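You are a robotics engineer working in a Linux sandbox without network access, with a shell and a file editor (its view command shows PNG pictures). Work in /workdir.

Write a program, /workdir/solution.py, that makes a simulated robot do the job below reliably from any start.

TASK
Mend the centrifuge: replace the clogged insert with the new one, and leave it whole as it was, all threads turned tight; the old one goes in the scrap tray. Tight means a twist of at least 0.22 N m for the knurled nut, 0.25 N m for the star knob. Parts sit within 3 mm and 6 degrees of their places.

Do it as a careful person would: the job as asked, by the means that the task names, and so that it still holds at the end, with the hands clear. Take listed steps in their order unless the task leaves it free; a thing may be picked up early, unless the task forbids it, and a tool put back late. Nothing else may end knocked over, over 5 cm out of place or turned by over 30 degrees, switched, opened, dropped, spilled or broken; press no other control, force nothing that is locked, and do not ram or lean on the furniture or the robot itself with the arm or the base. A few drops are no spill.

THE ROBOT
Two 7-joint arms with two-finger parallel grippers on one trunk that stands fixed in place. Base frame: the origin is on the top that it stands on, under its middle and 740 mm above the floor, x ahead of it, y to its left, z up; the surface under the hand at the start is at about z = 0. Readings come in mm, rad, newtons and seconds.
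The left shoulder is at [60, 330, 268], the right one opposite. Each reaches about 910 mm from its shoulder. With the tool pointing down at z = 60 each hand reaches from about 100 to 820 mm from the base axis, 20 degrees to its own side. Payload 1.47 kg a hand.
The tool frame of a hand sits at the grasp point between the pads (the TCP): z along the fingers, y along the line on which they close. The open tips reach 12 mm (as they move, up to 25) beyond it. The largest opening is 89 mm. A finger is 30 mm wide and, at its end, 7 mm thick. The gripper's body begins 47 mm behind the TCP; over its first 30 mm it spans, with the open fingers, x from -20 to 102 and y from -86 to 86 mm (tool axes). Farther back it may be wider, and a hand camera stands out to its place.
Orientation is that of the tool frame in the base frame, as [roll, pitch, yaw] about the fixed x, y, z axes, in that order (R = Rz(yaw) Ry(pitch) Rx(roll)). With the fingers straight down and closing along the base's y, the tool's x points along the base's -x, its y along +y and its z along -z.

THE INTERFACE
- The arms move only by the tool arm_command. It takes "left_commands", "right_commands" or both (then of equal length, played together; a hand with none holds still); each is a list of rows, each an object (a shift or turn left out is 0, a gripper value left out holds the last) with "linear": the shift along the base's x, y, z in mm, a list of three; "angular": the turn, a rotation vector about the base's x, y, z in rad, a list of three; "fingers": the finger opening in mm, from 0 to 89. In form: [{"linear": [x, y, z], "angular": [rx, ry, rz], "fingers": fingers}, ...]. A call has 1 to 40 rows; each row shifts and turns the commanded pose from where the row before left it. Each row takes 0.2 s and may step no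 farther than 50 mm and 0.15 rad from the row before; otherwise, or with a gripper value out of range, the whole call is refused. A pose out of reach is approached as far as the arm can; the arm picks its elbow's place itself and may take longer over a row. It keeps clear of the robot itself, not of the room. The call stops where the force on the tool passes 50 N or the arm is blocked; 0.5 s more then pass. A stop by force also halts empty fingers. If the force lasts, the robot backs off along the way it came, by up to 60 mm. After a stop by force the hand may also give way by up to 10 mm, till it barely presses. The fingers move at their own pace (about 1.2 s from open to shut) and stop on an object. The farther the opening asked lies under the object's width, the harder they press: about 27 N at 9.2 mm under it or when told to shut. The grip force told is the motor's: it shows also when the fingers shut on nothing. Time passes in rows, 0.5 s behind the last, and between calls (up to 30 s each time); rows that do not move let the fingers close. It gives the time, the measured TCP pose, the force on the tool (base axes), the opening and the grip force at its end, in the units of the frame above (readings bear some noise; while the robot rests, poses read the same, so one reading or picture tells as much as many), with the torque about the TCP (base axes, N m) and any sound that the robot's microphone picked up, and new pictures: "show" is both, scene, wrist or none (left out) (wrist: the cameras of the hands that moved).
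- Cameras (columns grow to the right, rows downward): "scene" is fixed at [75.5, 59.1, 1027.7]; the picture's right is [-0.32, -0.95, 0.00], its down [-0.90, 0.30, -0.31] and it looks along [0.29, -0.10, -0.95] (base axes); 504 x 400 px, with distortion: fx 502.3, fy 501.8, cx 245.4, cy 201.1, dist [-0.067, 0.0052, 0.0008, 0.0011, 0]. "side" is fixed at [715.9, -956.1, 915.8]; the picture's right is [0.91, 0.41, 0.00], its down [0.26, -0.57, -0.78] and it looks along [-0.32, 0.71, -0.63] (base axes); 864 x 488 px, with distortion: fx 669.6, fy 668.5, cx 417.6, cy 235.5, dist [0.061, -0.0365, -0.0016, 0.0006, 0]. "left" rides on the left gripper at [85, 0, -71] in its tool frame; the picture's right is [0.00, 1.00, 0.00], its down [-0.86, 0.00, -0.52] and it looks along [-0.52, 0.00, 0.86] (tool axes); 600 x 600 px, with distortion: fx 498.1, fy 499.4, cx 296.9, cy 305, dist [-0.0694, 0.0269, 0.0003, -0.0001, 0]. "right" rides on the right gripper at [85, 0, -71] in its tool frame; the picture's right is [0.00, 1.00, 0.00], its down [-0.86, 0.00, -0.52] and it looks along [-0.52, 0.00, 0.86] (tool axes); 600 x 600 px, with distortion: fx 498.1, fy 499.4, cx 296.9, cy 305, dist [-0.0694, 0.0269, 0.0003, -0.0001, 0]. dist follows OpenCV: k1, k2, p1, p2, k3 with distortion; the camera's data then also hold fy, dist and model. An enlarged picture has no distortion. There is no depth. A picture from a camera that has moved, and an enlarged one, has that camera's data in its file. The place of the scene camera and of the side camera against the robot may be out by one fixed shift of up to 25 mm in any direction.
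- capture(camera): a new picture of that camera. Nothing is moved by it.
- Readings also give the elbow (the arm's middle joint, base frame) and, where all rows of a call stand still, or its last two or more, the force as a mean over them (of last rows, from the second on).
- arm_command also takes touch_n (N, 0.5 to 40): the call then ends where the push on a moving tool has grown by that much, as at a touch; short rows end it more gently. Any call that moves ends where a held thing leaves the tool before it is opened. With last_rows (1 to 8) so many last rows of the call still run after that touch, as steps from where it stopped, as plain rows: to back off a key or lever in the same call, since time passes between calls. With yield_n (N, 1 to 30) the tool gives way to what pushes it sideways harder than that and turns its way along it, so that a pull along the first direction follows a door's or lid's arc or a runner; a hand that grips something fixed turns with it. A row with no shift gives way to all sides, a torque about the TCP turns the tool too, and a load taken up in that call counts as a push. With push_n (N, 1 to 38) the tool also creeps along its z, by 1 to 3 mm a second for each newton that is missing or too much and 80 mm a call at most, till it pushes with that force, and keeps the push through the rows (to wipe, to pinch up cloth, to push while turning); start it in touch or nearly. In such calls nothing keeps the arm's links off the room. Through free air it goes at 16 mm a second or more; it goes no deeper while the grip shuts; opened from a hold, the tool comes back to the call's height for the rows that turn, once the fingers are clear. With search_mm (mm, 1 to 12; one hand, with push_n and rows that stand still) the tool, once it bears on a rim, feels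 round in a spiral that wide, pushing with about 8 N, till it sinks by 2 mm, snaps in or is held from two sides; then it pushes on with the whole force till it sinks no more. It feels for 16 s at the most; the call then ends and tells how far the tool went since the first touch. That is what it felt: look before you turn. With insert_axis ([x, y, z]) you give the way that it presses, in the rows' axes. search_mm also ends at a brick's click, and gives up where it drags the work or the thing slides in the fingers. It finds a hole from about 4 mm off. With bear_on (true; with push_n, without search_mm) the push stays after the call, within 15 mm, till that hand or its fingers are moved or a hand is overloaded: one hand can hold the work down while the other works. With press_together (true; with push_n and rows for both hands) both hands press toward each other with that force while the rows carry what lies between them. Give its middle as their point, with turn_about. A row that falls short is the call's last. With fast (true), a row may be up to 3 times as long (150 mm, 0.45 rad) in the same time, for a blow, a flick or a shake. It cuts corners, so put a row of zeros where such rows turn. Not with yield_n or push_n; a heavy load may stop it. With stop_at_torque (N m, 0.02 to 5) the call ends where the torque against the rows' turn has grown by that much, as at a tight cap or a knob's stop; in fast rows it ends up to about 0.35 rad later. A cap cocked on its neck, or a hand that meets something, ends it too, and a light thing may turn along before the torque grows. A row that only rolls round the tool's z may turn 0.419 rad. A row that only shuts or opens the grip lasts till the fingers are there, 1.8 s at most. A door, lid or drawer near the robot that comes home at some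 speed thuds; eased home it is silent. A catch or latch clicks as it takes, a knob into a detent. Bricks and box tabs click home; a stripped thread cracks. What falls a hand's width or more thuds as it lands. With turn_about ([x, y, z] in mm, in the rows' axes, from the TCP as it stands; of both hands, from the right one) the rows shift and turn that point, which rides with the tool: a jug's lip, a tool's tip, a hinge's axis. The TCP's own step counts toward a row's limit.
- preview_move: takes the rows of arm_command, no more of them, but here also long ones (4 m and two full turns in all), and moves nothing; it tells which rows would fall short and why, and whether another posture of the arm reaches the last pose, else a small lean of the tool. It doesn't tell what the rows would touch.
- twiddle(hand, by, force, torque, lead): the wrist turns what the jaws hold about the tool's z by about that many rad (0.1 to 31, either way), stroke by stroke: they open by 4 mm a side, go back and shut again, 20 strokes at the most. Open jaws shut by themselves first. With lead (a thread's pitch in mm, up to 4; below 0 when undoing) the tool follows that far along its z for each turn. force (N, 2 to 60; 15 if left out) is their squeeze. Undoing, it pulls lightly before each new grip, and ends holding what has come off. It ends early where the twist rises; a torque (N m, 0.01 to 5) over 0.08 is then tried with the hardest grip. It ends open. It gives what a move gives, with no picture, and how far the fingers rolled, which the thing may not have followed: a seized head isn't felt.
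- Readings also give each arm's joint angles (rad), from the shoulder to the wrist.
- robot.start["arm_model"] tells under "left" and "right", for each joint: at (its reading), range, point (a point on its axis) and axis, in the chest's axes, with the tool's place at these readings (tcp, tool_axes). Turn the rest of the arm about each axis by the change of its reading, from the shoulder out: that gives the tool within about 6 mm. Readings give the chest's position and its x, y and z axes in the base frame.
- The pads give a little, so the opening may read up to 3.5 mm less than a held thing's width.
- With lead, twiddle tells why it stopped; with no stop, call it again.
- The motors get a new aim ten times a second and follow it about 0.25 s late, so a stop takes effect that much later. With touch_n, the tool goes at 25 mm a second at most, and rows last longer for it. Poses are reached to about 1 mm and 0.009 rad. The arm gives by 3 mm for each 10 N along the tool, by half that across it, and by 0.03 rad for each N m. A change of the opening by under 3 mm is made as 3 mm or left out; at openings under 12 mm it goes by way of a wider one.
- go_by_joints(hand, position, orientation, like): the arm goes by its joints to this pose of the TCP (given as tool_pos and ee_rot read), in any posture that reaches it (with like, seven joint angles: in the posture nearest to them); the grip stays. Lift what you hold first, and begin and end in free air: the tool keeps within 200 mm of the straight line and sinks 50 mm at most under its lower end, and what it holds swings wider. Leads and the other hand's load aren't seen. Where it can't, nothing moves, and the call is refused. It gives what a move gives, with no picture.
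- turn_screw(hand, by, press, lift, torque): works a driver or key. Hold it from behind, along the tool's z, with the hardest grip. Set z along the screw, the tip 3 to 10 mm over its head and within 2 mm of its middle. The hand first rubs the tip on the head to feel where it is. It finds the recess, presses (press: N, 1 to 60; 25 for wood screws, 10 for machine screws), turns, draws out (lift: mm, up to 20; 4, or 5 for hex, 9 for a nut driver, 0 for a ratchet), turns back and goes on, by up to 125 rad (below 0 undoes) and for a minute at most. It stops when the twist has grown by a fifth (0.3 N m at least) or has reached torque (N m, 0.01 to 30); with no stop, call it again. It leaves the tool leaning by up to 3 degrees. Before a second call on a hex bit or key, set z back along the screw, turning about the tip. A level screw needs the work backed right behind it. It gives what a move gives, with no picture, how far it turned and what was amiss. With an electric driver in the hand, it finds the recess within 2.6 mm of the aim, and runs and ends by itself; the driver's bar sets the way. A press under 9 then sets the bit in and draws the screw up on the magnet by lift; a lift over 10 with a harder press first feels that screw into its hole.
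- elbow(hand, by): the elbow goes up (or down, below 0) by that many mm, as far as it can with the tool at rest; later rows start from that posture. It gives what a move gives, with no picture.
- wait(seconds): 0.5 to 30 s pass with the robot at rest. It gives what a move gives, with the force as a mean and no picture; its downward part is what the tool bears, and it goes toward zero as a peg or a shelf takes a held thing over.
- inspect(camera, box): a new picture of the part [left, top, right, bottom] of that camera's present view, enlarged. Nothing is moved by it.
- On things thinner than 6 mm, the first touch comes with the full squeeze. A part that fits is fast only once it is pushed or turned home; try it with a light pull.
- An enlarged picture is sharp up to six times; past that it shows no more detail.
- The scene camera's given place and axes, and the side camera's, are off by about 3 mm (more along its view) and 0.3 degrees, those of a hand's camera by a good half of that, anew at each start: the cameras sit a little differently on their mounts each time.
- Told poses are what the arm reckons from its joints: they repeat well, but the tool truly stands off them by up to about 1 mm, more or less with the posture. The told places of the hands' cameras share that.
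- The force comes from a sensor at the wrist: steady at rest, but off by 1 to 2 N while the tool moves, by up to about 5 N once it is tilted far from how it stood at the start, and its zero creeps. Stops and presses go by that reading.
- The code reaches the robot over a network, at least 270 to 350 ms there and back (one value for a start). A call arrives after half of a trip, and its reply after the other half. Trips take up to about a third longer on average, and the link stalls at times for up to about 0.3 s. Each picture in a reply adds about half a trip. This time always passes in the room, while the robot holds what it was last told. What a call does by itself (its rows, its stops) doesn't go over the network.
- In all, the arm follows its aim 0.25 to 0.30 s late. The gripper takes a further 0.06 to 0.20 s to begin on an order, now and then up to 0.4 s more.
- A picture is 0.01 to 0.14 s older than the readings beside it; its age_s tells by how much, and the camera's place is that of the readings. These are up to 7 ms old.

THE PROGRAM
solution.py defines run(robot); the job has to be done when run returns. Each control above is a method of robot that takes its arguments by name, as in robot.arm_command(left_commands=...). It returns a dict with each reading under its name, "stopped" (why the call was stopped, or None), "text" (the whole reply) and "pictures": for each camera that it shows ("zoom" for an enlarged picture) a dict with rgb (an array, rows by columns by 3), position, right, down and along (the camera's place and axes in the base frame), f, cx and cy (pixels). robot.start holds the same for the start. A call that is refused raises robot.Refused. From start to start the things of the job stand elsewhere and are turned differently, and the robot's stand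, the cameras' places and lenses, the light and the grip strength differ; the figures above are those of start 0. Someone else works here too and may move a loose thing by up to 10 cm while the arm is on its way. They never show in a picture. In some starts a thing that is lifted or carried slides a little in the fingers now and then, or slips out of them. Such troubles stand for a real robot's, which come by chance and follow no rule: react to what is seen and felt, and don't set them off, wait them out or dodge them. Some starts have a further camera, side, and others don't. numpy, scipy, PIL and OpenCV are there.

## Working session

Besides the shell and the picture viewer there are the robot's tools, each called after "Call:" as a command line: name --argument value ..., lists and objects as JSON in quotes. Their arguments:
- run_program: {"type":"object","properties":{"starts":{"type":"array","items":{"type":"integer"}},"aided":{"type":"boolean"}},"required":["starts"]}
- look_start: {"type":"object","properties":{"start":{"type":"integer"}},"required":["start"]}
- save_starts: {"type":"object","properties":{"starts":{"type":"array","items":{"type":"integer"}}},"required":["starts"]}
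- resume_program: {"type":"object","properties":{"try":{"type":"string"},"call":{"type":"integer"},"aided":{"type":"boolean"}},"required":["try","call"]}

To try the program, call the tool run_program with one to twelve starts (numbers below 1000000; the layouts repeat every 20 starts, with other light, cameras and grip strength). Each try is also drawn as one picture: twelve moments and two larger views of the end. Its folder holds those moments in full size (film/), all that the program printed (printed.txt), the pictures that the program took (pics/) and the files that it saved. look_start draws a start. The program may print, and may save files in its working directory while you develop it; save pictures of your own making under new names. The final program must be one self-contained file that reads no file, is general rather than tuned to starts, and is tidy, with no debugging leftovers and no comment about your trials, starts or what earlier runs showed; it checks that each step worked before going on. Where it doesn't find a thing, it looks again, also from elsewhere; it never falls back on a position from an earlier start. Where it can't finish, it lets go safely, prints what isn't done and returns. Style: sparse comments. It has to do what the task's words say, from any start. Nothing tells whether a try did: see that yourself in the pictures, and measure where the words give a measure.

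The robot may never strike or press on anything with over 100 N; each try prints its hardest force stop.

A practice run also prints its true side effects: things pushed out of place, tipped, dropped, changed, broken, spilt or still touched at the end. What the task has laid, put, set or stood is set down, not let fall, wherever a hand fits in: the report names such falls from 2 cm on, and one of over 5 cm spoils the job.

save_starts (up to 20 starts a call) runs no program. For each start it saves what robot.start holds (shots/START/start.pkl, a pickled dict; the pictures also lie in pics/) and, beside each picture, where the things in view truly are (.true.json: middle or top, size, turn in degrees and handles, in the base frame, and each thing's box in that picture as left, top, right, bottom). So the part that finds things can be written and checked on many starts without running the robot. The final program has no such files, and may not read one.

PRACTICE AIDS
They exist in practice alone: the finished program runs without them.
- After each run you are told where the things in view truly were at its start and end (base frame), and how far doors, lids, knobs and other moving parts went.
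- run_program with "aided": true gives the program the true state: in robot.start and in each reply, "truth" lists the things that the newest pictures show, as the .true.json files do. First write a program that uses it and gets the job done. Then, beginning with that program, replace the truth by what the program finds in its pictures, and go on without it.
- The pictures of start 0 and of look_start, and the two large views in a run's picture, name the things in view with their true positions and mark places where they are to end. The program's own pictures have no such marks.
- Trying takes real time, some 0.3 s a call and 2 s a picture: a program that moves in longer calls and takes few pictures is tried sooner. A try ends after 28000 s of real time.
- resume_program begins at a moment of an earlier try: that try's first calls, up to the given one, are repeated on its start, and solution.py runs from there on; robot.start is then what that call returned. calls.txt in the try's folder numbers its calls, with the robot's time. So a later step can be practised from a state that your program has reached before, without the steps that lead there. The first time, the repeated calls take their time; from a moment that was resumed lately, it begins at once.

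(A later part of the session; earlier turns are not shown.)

```bash
cd /workdir; cat src/a_vision.py
```

```text
"""Strips the oil centrifuge, swaps its clogged insert for the new one and builds it up again."""
import copy
from contextlib import suppress
from dataclasses import dataclass, replace
from itertools import product

import cv2
import numpy as np
from scipy.ndimage import maximum_filter1d
from scipy.spatial.transform import Rotation

UP = np.array([0.0, 0.0, 1.0])
SPINDLE_TIP, NUT_SEAT, COVER_SEAT, KNOB_SEAT, PITCH, TRAY_FLOOR = 185.0, 122.0, 28.0, 169.0, 1.5, 4.0


def unit(v):
    return v / np.maximum(np.linalg.norm(v, axis=-1, keepdims=True), 1e-9)


def at(xy, z):
    return np.array([xy[0], xy[1], z], float)


def gap(a, b):
    return float(np.hypot(a[0] - b[0], a[1] - b[1]))


def spin(degrees):
    return Rotation.from_euler("z", degrees, degrees=True).as_matrix()


def finger_reach(opening):
    """How far the fingertips stand beyond the TCP."""
    return np.sqrt(55.0 ** 2 - (35.465 - (89 - opening) / 2) ** 2) - 30.04


# ---------------------------------------------------------------- shapes

class Lathe:
    """A turned part, given by its section: (radius, height) corners, anticlockwise."""
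    turns = (0,)

    def __init__(self, corners, chamfer=0.5):
        corners = np.array(corners, float)
        section, self.creases = [], []
        for last, here, following in zip(np.roll(corners, 1, axis=0), corners, np.roll(corners, -1, axis=0)):
            a, b = unit(here - last), unit(following - here)
            if a[0] * b[1] - a[1] * b[0] > 0 and a @ b < 0.5 and here[0] > 1:
                self.creases.append(len(section))
                section += [here - chamfer * a, here + chamfer * b]
            else:
                section.append(here)
        self.section = np.array(section)
        self.sides = np.roll(self.section, -1, axis=0) - self.section
        self.normals = unit(self.sides[:, ::-1] * [1, -1])
        self.radius, self.height = corners.max(axis=0)
        grid = np.zeros((int(self.height * 4) + 12, int(self.radius * 4) + 12), np.uint8)
        cv2.fillPoly(grid, [np.int32(np.round(self.section * 4)) + [0, 4]], 1)
        self.grid = cv2.erode(grid, np.ones((4, 4), np.uint8))

    def extent(self, pose):
        """The heights of its lowest and its highest point."""
        middles = pose.foot[2] + self.section[:, 1] * pose.axes[2, 2]
        rims = self.section[:, 0] * np.sin(np.radians(pose.lean))
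        return (middles - rims).min(), (middles + rims).max()

    def hides(self, points, eye):
        steps = np.arange(1.0, 2 * self.radius + self.height, 1.0)[:, None]
        way = points[:, None] + steps * unit(eye - points)[:, None]
        row = np.clip(way[..., 2] * 4 + 5, 0, self.grid.shape[0] - 1).astype(int)
        col = np.clip(np.hypot(way[..., 0], way[..., 1]) * 4 + 1, 0, self.grid.shape[1] - 1).astype(int)
        return self.grid[row, col].any(axis=1)

    def edges(self, eye, step):
        """Point, tangent and weight, a row for each, along the outline and the creases seen from eye."""
        far, bearing = max(np.hypot(eye[0], eye[1]), 1e-6), np.arctan2(eye[1], eye[0])
        rows = []

        def ring(r, z, normals, keep, weight):
            a = np.linspace(0, 2 * np.pi, int(2 * np.pi * r / step) + 6, endpoint=False)
            a = a[keep(*[n[0] * (far * np.cos(a) - r) + n[1] * (eye[2] - z) > 0 for n in normals])] + bearing
            one = np.ones(len(a))
            rows.append(np.c_[r * np.cos(a), r * np.sin(a), z * one, -np.sin(a), np.cos(a), 0 * one, weight * one])

        for i, (r, z) in enumerate(self.section):
            before, after, side = self.normals[i - 1], self.normals[i], self.sides[i]
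            if before[0] * after[1] - before[1] * after[0] > 0 and r > 1:
                ring(r, z, (before, after), np.not_equal, 1.0)
            if 0.5 <= before @ after < 0.6 and i not in self.creases and i - 1 not in self.creases:
                ring(r, z, (before, after), np.logical_and, 0.4)
            if i in self.creases:
                ring(*(self.section[i] + side / 2), (before, self.normals[(i + 1) % len(self.normals)]),
                     np.logical_and, 0.4)
            level = (after[0] * r + after[1] * (z - eye[2])) / (after[0] * far) if after[0] > 0.05 else 2
            for a in (bearing + np.arccos(level), bearing - np.arccos(level)) if abs(level) < 1 else ():
                plane = np.array([[np.cos(a), np.sin(a), 0], UP])
                start, run = [r, z] @ plane, side @ plane
                count = int(np.linalg.norm(np.cross(run, unit(eye - start))) / step + 0.5)
                share = (np.arange(count)[:, None] + 0.5) / max(count, 1)
                rows.append(np.c_[start + share * run, np.tile(unit(run), (count, 1)), np.ones(count)])
        rows = np.vstack(rows)
        return rows[~self.hides(rows[:, :3], eye)]


class Star(Lathe):
    """The knob: six chamfered lobes on a hub."""
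    turns = range(-30, 30, 10)

    def __init__(self):
        super().__init__([(5, 0), (14.5, 0), (14.5, 9), (22, 9), (22, 22), (0, 22), (0, 16), (5, 16)])
        self.radius = 24.5
        self.profile = [(-1.0, 9.1), (0, 10.1), (0, 20.3), (-1.7, 21.9)]

    def edges(self, eye, step):
        a = np.linspace(0, 2 * np.pi, 6 * int(28 / step + 1), endpoint=False)
        rim = (22.1 + 2.4 * np.cos(6 * a))[:, None] * np.c_[np.cos(a), np.sin(a), 0 * a]
        along = unit(np.roll(rim, -1, axis=0) - np.roll(rim, 1, axis=0))
        out = np.cross(along, UP)
        rings = [rim + inset * out + z * UP for inset, z in self.profile]
        faces = [-UP, out - UP, out, out + UP, UP]

        def facing(k, ring):
            return (faces[k] * (eye - ring)).sum(axis=1) > 0

        rows = super().edges(eye, step)
        rows = [rows[np.hypot(rows[:, 0], rows[:, 1]) < 15]]
        for k, ring in enumerate(rings):
            rows.append(np.c_[ring, along, np.ones(len(a))][facing(k, ring) != facing(k + 1, ring)])
        for k in (0, 2):
            ring = (rings[k] + rings[k + 1]) / 2
            rows.append(np.c_[ring, along, np.full(len(a), 0.15)][facing(k, ring) & facing(k + 2, ring)])
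        return np.vstack(rows)


class Box:
    def __init__(self, length, width, height, wall):
        self.half, self.height, self.wall = np.array([length, width]) / 2, height, wall
        self.radius = np.hypot(*self.half)
        self.turns = range(0, 90 if length == width else 180, 5)

    def edges(self, eye, step):
        rows = []
        for k in range(4):
            turn, out, half = spin(90 * k), self.half[k % 2], self.half[1 - k % 2]
            s = np.arange(-half + step, half - step / 2, 2 * step)
            one = np.ones(len(s))
            for x, z in ((out, 0 if eye @ turn[:, 0] > out else self.height), (out - self.wall, self.height)):
                rows.append(np.c_[np.c_[x * one, s, z * one] @ turn.T, one[:, None] * turn[:, 1], one])
        return np.vstack(rows)


KNOB = Star()
COVER = Lathe([(46, 0), (48, 0), (48, 111.5), (47.2, 114.3), (44.8, 118), (40.5, 122), (23, 124), (21, 126),
               (21, 141), (6.5, 141), (6.5, 120), (38, 117), (46, 105)])
COLLAR = Lathe([(7, 0), (14.5, 0), (14.5, 12.2), (7, 12.2)])
NUT = Lathe([(11.1, 0), (18.7, 0), (18.7, 13), (11.1, 13)])
BOWL = Lathe([(34.5, 0), (36.5, 0), (36.5, 62.3), (35.5, 65.3), (32.5, 69.8), (28, 73), (20, 75), (18, 77),
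              (18, 84), (11.3, 84), (11.3, 70), (28, 69), (34, 60)])
CONE = Lathe([(28, 0), (30, 0), (30, 1.6), (15, 11.6), (15, 22), (12.2, 22), (12.2, 11)], 0.3)
INSERT = Lathe([(11.5, 0), (32, 0), (32, 40.2), (30, 40.2), (30, 3), (14.45, 3), (14.45, 54), (11.5, 54)])
BASE = Lathe([(0, 0), (50, 0), (50, 28), (13, 45), (6, SPINDLE_TIP), (0, SPINDLE_TIP)])
TRAY, PLATE = Box(150, 150, 30, 2), Box(158, 122, 6, 0)


# ---------------------------------------------------------------- pictures

@dataclass
class Pose:
    foot: np.ndarray
    axes: np.ndarray
    support: float = 0.0

    @property
    def lean(self):
        return float(np.degrees(np.arccos(np.clip(self.axes[2, 2], -1, 1))))

    @property
    def yaw(self):
        return float(np.degrees(np.arctan2(self.axes[1, 0], self.axes[0, 0])))

    def place(self, points):
        return self.foot + points @ self.axes.T

    def own(self, points):
        return (points - self.foot) @ self.axes


def upright(foot, yaw=0.0):
    return Pose(np.array(foot, float), spin(yaw))


class View:
    """A picture of a hand camera. mount is the camera's shift from its told place, in tool axes."""
    BINS = 12

    def __init__(self, picture, tcp, tool, opening, mount):
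        self.rgb = np.asarray(picture["rgb"])
        self.size = np.array(self.rgb.shape[1::-1])
        u, _, v = np.linalg.svd(np.array([picture[k] for k in ("right", "down", "along")], float))
        self.axes = u @ v
        self.told = np.array(picture["position"], float)
        self.focal = np.array([picture["f"], picture.get("fy", picture["f"])], float)
        self.centre = np.array([picture["cx"], picture["cy"]], float)
        self.dist = np.array(picture.get("dist", np.zeros(5)), float)
        self.tcp, self.tool, self.opening, self.mount = tcp, tool, opening, mount
        self.smooth = cv2.GaussianBlur(np.sqrt(self.rgb.astype(np.float32) / 255), (0, 0), 0.8)
        self.covered = self.finger_mask()
        logs = np.log(cv2.GaussianBlur(self.rgb.astype(np.float32), (0, 0), 1.5) + 8)
        self.warmth, self.green = logs[..., 0] - logs[..., 2], logs[..., 1] - (logs[..., 0] + logs[..., 2]) / 2
        self.oriented = []

    @property
    def eye(self):
        return self.told + self.tool @ self.mount

    def project(self, points):
        local = (points - self.eye) @ self.axes.T
        depth = np.maximum(local[..., 2], 1e-3)
        x, y = np.clip(local[..., 0] / depth, -1.5, 1.5), np.clip(local[..., 1] / depth, -1.5, 1.5)
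        k1, k2, p1, p2, _ = self.dist
        r2 = x * x + y * y
        scale = 1 + r2 * (k1 + k2 * r2)
        bent = np.stack([x * scale + 2 * p1 * x * y + p2 * (r2 + 2 * x * x),
                         y * scale + 2 * p2 * x * y + p1 * (r2 + 2 * y * y)], axis=-1)
        return bent * self.focal + self.centre

    def on_level(self, pixels, z):
        matrix = np.array([[self.focal[0], 0, self.centre[0]], [0, self.focal[1], self.centre[1]], [0, 0, 1]])
        flat = cv2.undistortPoints(np.array(pixels, float).reshape(-1, 1, 2), matrix, self.dist).reshape(-1, 2)
        rays = np.c_[flat, np.ones(len(flat))] @ self.axes
        return self.eye + rays * ((z - self.eye[2]) / np.minimum(rays[:, 2:], -0.05))

    def outline_mask(self, points, grow=0):
        mask = np.zeros(self.rgb.shape[:2], np.uint8)
        hull = cv2.convexHull(np.int32(np.round(self.project(points))))
        cv2.fillConvexPoly(mask, hull, 1)
        if grow:
            cv2.polylines(mask, [hull], True, 1, 2 * grow)
        return mask > 0

    def without(self, shape, pose):
        """The same view with a thing in the foreground blanked out."""
        other = copy.copy(self)
        other.covered = self.covered | self.outline_mask(self.edges_of(shape, pose, 6)[0], 4)
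        return other

    def finger_mask(self):
        mask = np.zeros(self.rgb.shape[:2], bool)
        inner, tip = self.opening / 2, finger_reach(self.opening)
        for width, end in ((7, tip), (13, tip - 12), (40, tip - 42)):
            for side in (1, -1):
                corners = np.array([(x, side * y, z) for x in (-15, 15) for y in (inner, inner + width)
                                    for z in (end, -45)])
                mask |= self.outline_mask(self.tcp + corners @ self.tool.T, 2)
        return mask

    def lookup(self, points, border=3):
        """Pixel rows and columns of points, and which of them are in sight."""
        pixels = self.project(points)
        inside = ((pixels > border) & (pixels < self.size - 1 - border)).all(axis=-1)
        col, row = np.moveaxis(np.clip(pixels + 0.5, 0, self.size - 1).astype(np.int32), -1, 0)
        return row, col, inside & ~self.covered[row, col]

    def change_since(self, earlier):
        """The pixels that differ from an earlier view from about the same place; shadows count for less."""
        grid = np.dstack(np.meshgrid(*map(np.arange, self.size)))
        same = np.float32(earlier.project(self.on_level(grid, 0))).reshape(grid.shape)
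        ratio = np.log((self.smooth + 0.05) / (cv2.remap(earlier.smooth, same, None, cv2.INTER_LINEAR) + 0.05))
        ratio = cv2.GaussianBlur(ratio - np.median(ratio, axis=(0, 1)), (0, 0), 1.5)
        shared = ((same > 2) & (same < self.size - 3)).all(axis=2) & ~self.covered & ~earlier.covered
        return shared & (np.ptp(ratio, axis=2) + 0.3 * np.abs(ratio.mean(axis=2)) > 0.1)

    def blobs(self, mask, shape):
        """The places on the table where a mask has a patch of about a shape's size."""
        size = max(shape.radius, shape.height / 2) * self.focal[0] / self.eye[2]
        inner, outer = [cv2.GaussianBlur(np.float32(mask), (0, 0), k * size) for k in (0.5, 1.3)]
        score = inner - outer
        peaks = np.argwhere((score == cv2.dilate(score, np.ones((int(size), int(size))))) & (score > 0.18))
        return [self.on_level(peak[::-1], 0.8 * shape.radius)[0] for peak in sorted(peaks, key=lambda p: -score[tuple(p)])]

    def edge_maps(self):
        """Edge strength, 0 to 1, for each direction of the edge's normal."""
        if not self.oriented:
            gx, gy = [cv2.Sobel(self.smooth, cv2.CV_32F, *d, scale=1 / 8) for d in ((1, 0), (0, 1))]
            xx, xy, yy = [cv2.GaussianBlur((a * b).mean(axis=2), (0, 0), 1.0) for a, b in ((gx, gx), (gx, gy), (gy, gy))]
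            maps = []
            for a in np.arange(self.BINS) * np.pi / self.BINS:
                c, s = np.cos(a), np.sin(a)
                across = np.sqrt(np.maximum(xx * c * c + 2 * xy * c * s + yy * s * s, 0))
                along = np.sqrt(np.maximum(xx * s * s - 2 * xy * c * s + yy * c * c, 0))
                strength = np.maximum(across - 1.5 * along, 0) ** 2
                maps.append(np.float32(strength / (strength + 0.006 ** 2)))
            self.oriented.append(np.array(maps))
        return self.oriented[0]

    def bins(self, normals):
        return np.int32(np.round(np.arctan2(normals[:, 1], normals[:, 0]) * self.BINS / np.pi)) % self.BINS

    def edges_of(self, shape, pose, spacing):
        """A shape's edge points, about spacing pixels apart, their normals in the picture and weights."""
        eye = pose.own(self.eye)
        step = spacing * np.linalg.norm(eye - shape.height / 2 * UP) / self.focal[0]
        rows = shape.edges(eye, max(step, 0.7))
        if pose.lean > 20:  # rings seen edge on would count many times over
            rows = rows[np.unique(self.project(pose.place(rows[:, :3])) // spacing @ [1, 4096], return_index=True)[1]]
        points = pose.place(rows[:, :3])
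        run = unit(self.project(points + 0.1 * rows[:, 3:6] @ pose.axes.T) - self.project(points))
        return points, run[:, ::-1] * [1, -1], rows[:, 6]

    def nearest_edges(self, pixels, normals, span):
        """Distance along each normal to the best edge within span pixels, and that edge's strength."""
        offsets = np.arange(-span - 1, span + 1.01, 0.5)
        line = pixels[:, None] + offsets[:, None] * normals[:, None]
        tangents = (normals[:, ::-1] * [1, -1])[:, None]
        profile = sum(cv2.remap(self.smooth, np.float32(line + t * tangents), None, cv2.INTER_CUBIC,
                                borderMode=cv2.BORDER_REPLICATE) for t in (-2, -1, 0, 1, 2)) / 5
        slope = np.sqrt(((profile[:, 2:] - profile[:, :-2]) ** 2).mean(axis=2))
        left, middle, right = slope[:, :-2], slope[:, 1:-1], slope[:, 2:]
        offsets = offsets[2:-2]
        peaks = np.sqrt(middle) * ((middle >= left) & (middle >= right)) * np.exp(-(offsets / span) ** 2)
        best = np.arange(len(pixels)), peaks.argmax(axis=1)
        bend = np.minimum(left[best] - 2 * middle[best] + right[best], -1e-9)
        strength = (middle[best] * (peaks[best] > 0)) ** 2
        fine = np.clip(0.25 * (left[best] - right[best]) / bend, -0.25, 0.25)
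        return offsets[best[1]] + fine, strength / (strength + 0.006 ** 2)


def support(view, shape, pose):
    """How well a shape's edges show in the picture, 0 to 1, and the share of them that is in sight."""
    points, normals, _ = view.edges_of(shape, pose, 4)
    row, col, seen = view.lookup(points, 5)
    if seen.sum() < 8:
        return 0.0, 0.0
    slack = min(0.4 * view.focal[0] / np.linalg.norm(points.mean(axis=0) - view.eye), 3)
    row, col, normals = row[seen], col[seen], normals[seen]
    shown = [view.edge_maps()[view.bins(normals), row + dy, col + dx]
             for dx, dy in (np.int32(np.round(k * slack * normals)).T for k in (-1, 0, 1))]
    return float(np.max(shown, axis=0).mean()), float(seen.mean())


def sweep(view, shape, pose, reach, count=1, plane=np.eye(3)[:2]):
    """The best places for a shape that is shifted in a plane by up to reach; the best comes first."""
    maps = view.edge_maps()
    pixel = np.linalg.norm(pose.place(shape.height / 2 * UP) - view.eye) / view.focal[0]
    step, tile = 2.0 * pixel, min(reach, 50 * pixel) + 1e-3
    s = np.arange(-tile, tile, step)
    shifts = np.array([(x, y) for x in s for y in s]) @ plane
    rings = np.ceil(reach / tile / 2 - 0.5)
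    tiles = 2 * tile * np.arange(-rings, rings + 1)
    found = []
    for corner in np.array([(x, y) for x in tiles for y in tiles]) @ plane:
        base = replace(pose, foot=pose.foot + corner)
        astray = np.abs(view.project(base.place(shape.height / 2 * UP)) - view.centre).max()
        if np.linalg.norm(corner) > reach + tile or astray > 0.6 * view.size[0]:
            continue
        points, normals, _ = view.edges_of(shape, base, max(4.0, shape.radius / pixel / 6))
        row, col, seen = view.lookup(points + shifts[:, None])
        score = np.where(seen, maps[view.bins(normals), row, col], 0.15).mean(axis=1)
        score[np.linalg.norm(shifts + corner, axis=1) > reach + step] = 0
        for _ in range(min(count, 3)):
            i = score.argmax()
            found.append(Pose(base.foot + shifts[i], pose.axes, float(score[i])))
            score[np.linalg.norm(shifts - shifts[i], axis=1) < 5 * step] = 0
    return sorted(found, key=lambda f: -f.support)[:count]


def residuals(view, shape, pose, span):
    """Edge misses in pixels, their weights, and their change with a shift and a turn of the shape."""
    points, normals, weights = view.edges_of(shape, pose, 4)
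    seen = view.lookup(points)[2]
    points, normals, weights = points[seen], normals[seen], weights[seen]
    if not len(points):
        return np.zeros(0), np.zeros(0), np.zeros((0, 6))
    pixels = view.project(points)
    miss, strength = view.nearest_edges(pixels, normals, span)
    shift = np.stack([((view.project(points + 0.1 * e) - pixels) * normals).sum(axis=1) / 0.1 for e in np.eye(3)], 1)
    turn = np.cross(points - pose.place(shape.height / 2 * UP), shift)
    return miss, weights * strength / (1 + (miss / (0.4 * span)) ** 2), np.c_[shift, turn]


def solve(miss, weight, change, damping):
    return np.linalg.solve(change.T @ (change * weight[:, None]) + np.diag(damping), change.T @ (weight * miss))


def refine(views, shape, pose, free="xy", spans=(8, 6, 4, 4, 3, 3, 3)):
    """Fits a shape to the edges in the views. free: shifts x, y, z and turns a, b, c about those axes."""
    columns = ["xyzabc".index(k) for k in free]
    for span in spans:
        miss, weight, change = map(np.concatenate, zip(*[residuals(v, shape, pose, span) for v in views]))
        move = np.zeros(6)
        move[columns] = solve(miss, weight, change[:, columns], np.array([1, 1, 1, 400, 400, 400])[columns])
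        middle = pose.place(shape.height / 2 * UP) + move[:3]
        axes = Rotation.from_rotvec(move[3:]).as_matrix() @ pose.axes
        pose = Pose(middle - axes[:, 2] * shape.height / 2, axes)
    marks = np.array([support(v, shape, pose) for v in views])
    share = marks[:, 1].sum()
    return replace(pose, support=float(marks.prod(axis=1).sum() / max(share, 0.6)))


def calibrate(views, knob):
    """Finds the camera's mount, the centrifuge's axis and the knob's angle from views all round it."""
    mount, foot, yaw = views[0].mount, knob.foot.copy(), knob.yaw
    for span in (12, 8, 6, 4, 4, 3, 3, 3):
        fits = []
        for view in views:
            knob = upright(foot, yaw)
            for shown, shape, pose in ((view, KNOB, knob), (view.without(KNOB, knob), COVER, upright(at(foot, COVER_SEAT)))):
                miss, weight, change = residuals(shown, shape, pose, span)
                fits.append((miss, weight, np.c_[-change[:, :3] @ view.tool, change[:, :2], change[:, 5]]))
        move = solve(*map(np.concatenate, zip(*fits)), [2, 2, 2, 1, 1, 400])
        mount += move[:3]
        foot[:2] += move[3:5]
        yaw += np.degrees(move[5])
    return refine(views, KNOB, upright(foot, yaw), "c", (3,))


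def match(views, shape, pose, reach, free="xy", plane=np.eye(3)[:2], count=3):
    """The best fit of a shape within reach of a pose; the first view leads."""
    guesses = [guess for turn in shape.turns
               for guess in sweep(views[0], shape, replace(pose, axes=pose.axes @ spin(turn)), reach, count, plane)]
    guesses = sorted(guesses, key=lambda guess: -guess.support)[:count]
    free += "c" if len(shape.turns) > 1 else ""
    return max([refine(views, shape, guess, free) for guess in guesses] or [replace(pose, support=0.0)],
               key=lambda fit: fit.support)


def match_fallen(views, shape, spot, reach):
    """The best fit of a part that has come to rest near a spot on the floor, whichever way up."""
    fits = []
    for lean in (0, 30, 90) if shape in (NUT, COLLAR) else (0, 30, 90, 130, 180):
        guesses = []
        for toward, turn in product(range(0, 360, 15) if lean % 180 else [0], shape.turns[::2]):
            pose = Pose(np.zeros(3), Rotation.from_euler("zyz", [turn, lean, toward], degrees=True).as_matrix())
            pose.foot = spot - at(pose.place(shape.height / 2 * UP), shape.extent(pose)[0])
            guesses += sweep(views[0], shape, pose, reach)
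        for guess in sorted(guesses, key=lambda guess: -guess.support)[:3]:
            fit = refine(views, shape, guess, "xyzabc", (10, 8, 8, 6, 6, 4, 4, 3, 3, 3))
            sunk = spot[2] - shape.extent(fit)[0]
            if sunk > 2:
                fit = refine(views, shape, replace(fit, foot=fit.foot + sunk * UP))
            fits.append((fit.support - 0.03 * max(sunk - 2, 0) + 0.02 * (fit.lean < 10), fit))
    return max(fits or [(0, upright(spot))], key=lambda entry: entry[0])[1]


def match_held(view, shape, pose, grip):
    """The fit of a held part, which may have slid along the pads or swung about the height grip."""
    plane, pivot = view.tool.T[[0, 2]], pose.place(grip * UP)
    fits = [refine([view], shape, pose, "xyz"), match([view], shape, pose, 16, "xyz", plane, 4)]
    for swing in range(-72, 73, 12) if max(fit.support for fit in fits) < 0.8 else ():
        turn = Rotation.from_rotvec(np.radians(swing) * view.tool[:, 1]).as_matrix()
        fit = match([view], shape, Pose(pivot + turn @ (pose.foot - pivot), turn @ pose.axes), 8, "xyzab", plane, 1)
        if fit.axes[:, 2] @ pose.axes[:, 2] < np.cos(np.radians(6)):
            fits.append(replace(fit, support=fit.support - 0.1))
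    return max(fits, key=lambda fit: fit.support - 0.01 * np.linalg.norm(fit.place(grip * UP) - pivot))
```

```bash
cd /workdir; cat dev/mock.py; cat dev/build.sh; cat dev/ed.py; ls; ls tries 2>/dev/null | tail -30
```

```text
import sys; sys.path.insert(0,'/workdir/dev')
from vt import *
import pickle,time
class Mock:
    class Refused(Exception): pass
    def __init__(s,start):
        s.start=start; s.r={k:v for k,v in start.items() if k!='pictures'}; s.trace=[]; s.t=0
    def arm_command(s,left_commands=None,right_commands=None,**o):
        h=s.job.helper if left_commands else s.job.hand; k=h.side; r=s.r=dict(s.r)
        p=np.array(r[k+'_tool_pos']); R=Rotation.from_euler('xyz',r[k+'_ee_rot'])
        for row in left_commands or right_commands:
            d=np.array(row.get('linear',[0,0,0])); assert np.linalg.norm(d)<=50
            p=p+d; R=Rotation.from_rotvec(row.get('angular',[0,0,0]))*R
            if 'fingers' in row: r[k+'_opening']=row['fingers'] or h.grasp.width
            dt=max(0.2,np.linalg.norm(d)/25 if 'touch_n' in o else 0); s.t+=dt
            if h.load:
                foot=p+R.as_matrix()@h.hold.foot; s.trace.append((s.step,h.load.name,dt,*foot))
        s.t+=1
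        r[k+'_tool_pos']=p; r[k+'_ee_rot']=R.as_euler('xyz'); r['stopped']=None
        A=R.as_matrix(); az=np.degrees(np.arctan2(-A[0,1],A[1,1]))
        r[k+'_joint angles']=[0,0,0,0,0,0,h.sign*np.radians(nearest(az-h.neutral(p),0))]
        return r
    def preview_move(s,**k): return {'text':'every row is in reach'}
    def elbow(s,**k): return s.r
class Blind(Job):
    def sight(s,hand,part,reach,free='xy'): return replace(part.pose,foot=part.pose.foot.copy())
    def sight_load(s,hand): pass
    def unscrew(s,part):
        h=s.hand; lo,hi=s.stroke_ends(part); h.roll(hi-h.azimuth); h.close_on(part,part.pose); h.go(h.position+12*UP)
    def start_thread(s,part): return True
    def screw_down(s,part): pass
    def find_tray(s,v): return s.table.tray
    def overlook(s,xy,height=420):
        look,s.hand.look=s.hand.look,lambda:type('V',(),{'without':lambda *a:None})()
        try: Job.overlook(s,xy,height)
        finally: s.hand.look=look
def layouts():
    out={}
    for run in sorted(glob.glob('/workdir/runs/0[12]?_start*')):
        if os.path.exists(run+'/dump.pkl') and run.split('/')[-1]>='014': out[int(run.split('start')[1])%20]=run
    return out
def make(s,run=None):
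    d=pickle.load(open((run or layouts()[s])+'/dump.pkl','rb'))
    r=Mock(pickle.load(open('/workdir/shots/%d/start.pkl'%s,'rb'))); j=r.job=Blind(r); T=j.table; r.step=None
    T.fixed=d['fixed'].astype(float); j.set_axis(upright(d['axis']))
    th={}
    for f in glob.glob('/workdir/shots/%d/pics/*.true.json'%s)+glob.glob('/workdir/shots/%d/*.true.json'%s):
        x=json.load(open(f))
        for t in (x if isinstance(x,list) else x['things']):
            if 'tray' in t['name']: T.tray=upright(at(t.get('centre') or t['top'],0),t['yaw'])
            elif 'centre' in t: th[t['name']]=t
    j.new.pose=upright(at(th['new insert']['centre'],0))
    return r,j
def play(s):
    r,j=make(s); j.stow(j.helper); j.over_spindle(j.stack[0],j.table.axis,55); j.plan(); spots={}
    for verb,step,part in j.steps:
        r.step=verb
        try: step(part)
        except (Mishap,Failure) as e: print(s,'FAIL',verb,part.name,e); break
        if verb=='take off': spots[part.name]=part.pose.foot
    ex={}
    for verb,name,dt,x,y,z in r.trace:
        if gap((x,y),j.table.axis)>8: ex[verb,name]=ex.get((verb,name),0)+dt*np.clip((z-45)/70,0,1)
    return r,j,ex,spots
if __name__=='__main__':
    from multiprocessing import Pool
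    def one(s):
        t=time.process_time(); r,j,ex,spots=play(s)
        return s,ex,r.t,time.process_time()-t,spots,np.array([x[3:] for x in r.trace]),j.table.relief().heights
    res=Pool(2).map(one,sorted(layouts()))
    for key in res[0][1]: print('%-9s %-15s'%key,'%.1f |'%np.mean([x[1].get(key,0) for x in res]),' '.join('%.1f'%x[1].get(key,0) for x in res))
    print('sum %.1f'%np.mean([sum(x[1].values()) for x in res]),'time %.0f cpu %.0f'%(np.mean([x[2] for x in res]),np.mean([x[3] for x in res])),[x[0] for x in res])
    pickle.dump(res,open('/workdir/dev/mock.pkl','wb'))
#!/bin/sh
cd /workdir/src
cat a_vision.py b_arm.py c_table.py d_job.py > clean.py
if [ "$1" = clean ]; then cp clean.py ../solution.py; else cat clean.py z_debug.py $1 > ../solution.py; fi
python3 -m pyflakes clean.py 2>/dev/null; python3 -c "import clean"
A, B, C, D, Z = ["/workdir/src/" + f for f in ("a_vision.py", "b_arm.py", "c_table.py", "d_job.py", "z_debug.py")]
def sub(path, old, new):
    s = open(path).read(); assert s.count(old) == 1, (path, old, s.count(old)); open(path, "w").write(s.replace(old, new))
def between(path, a, b, new):
    s = open(path).read(); i = s.index(a); j = s.index(b, i + 1); open(path, "w").write(s[:i] + new + s[j:])
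dev
pics
runs
shots
solution.py
src
start0
t0.py
```

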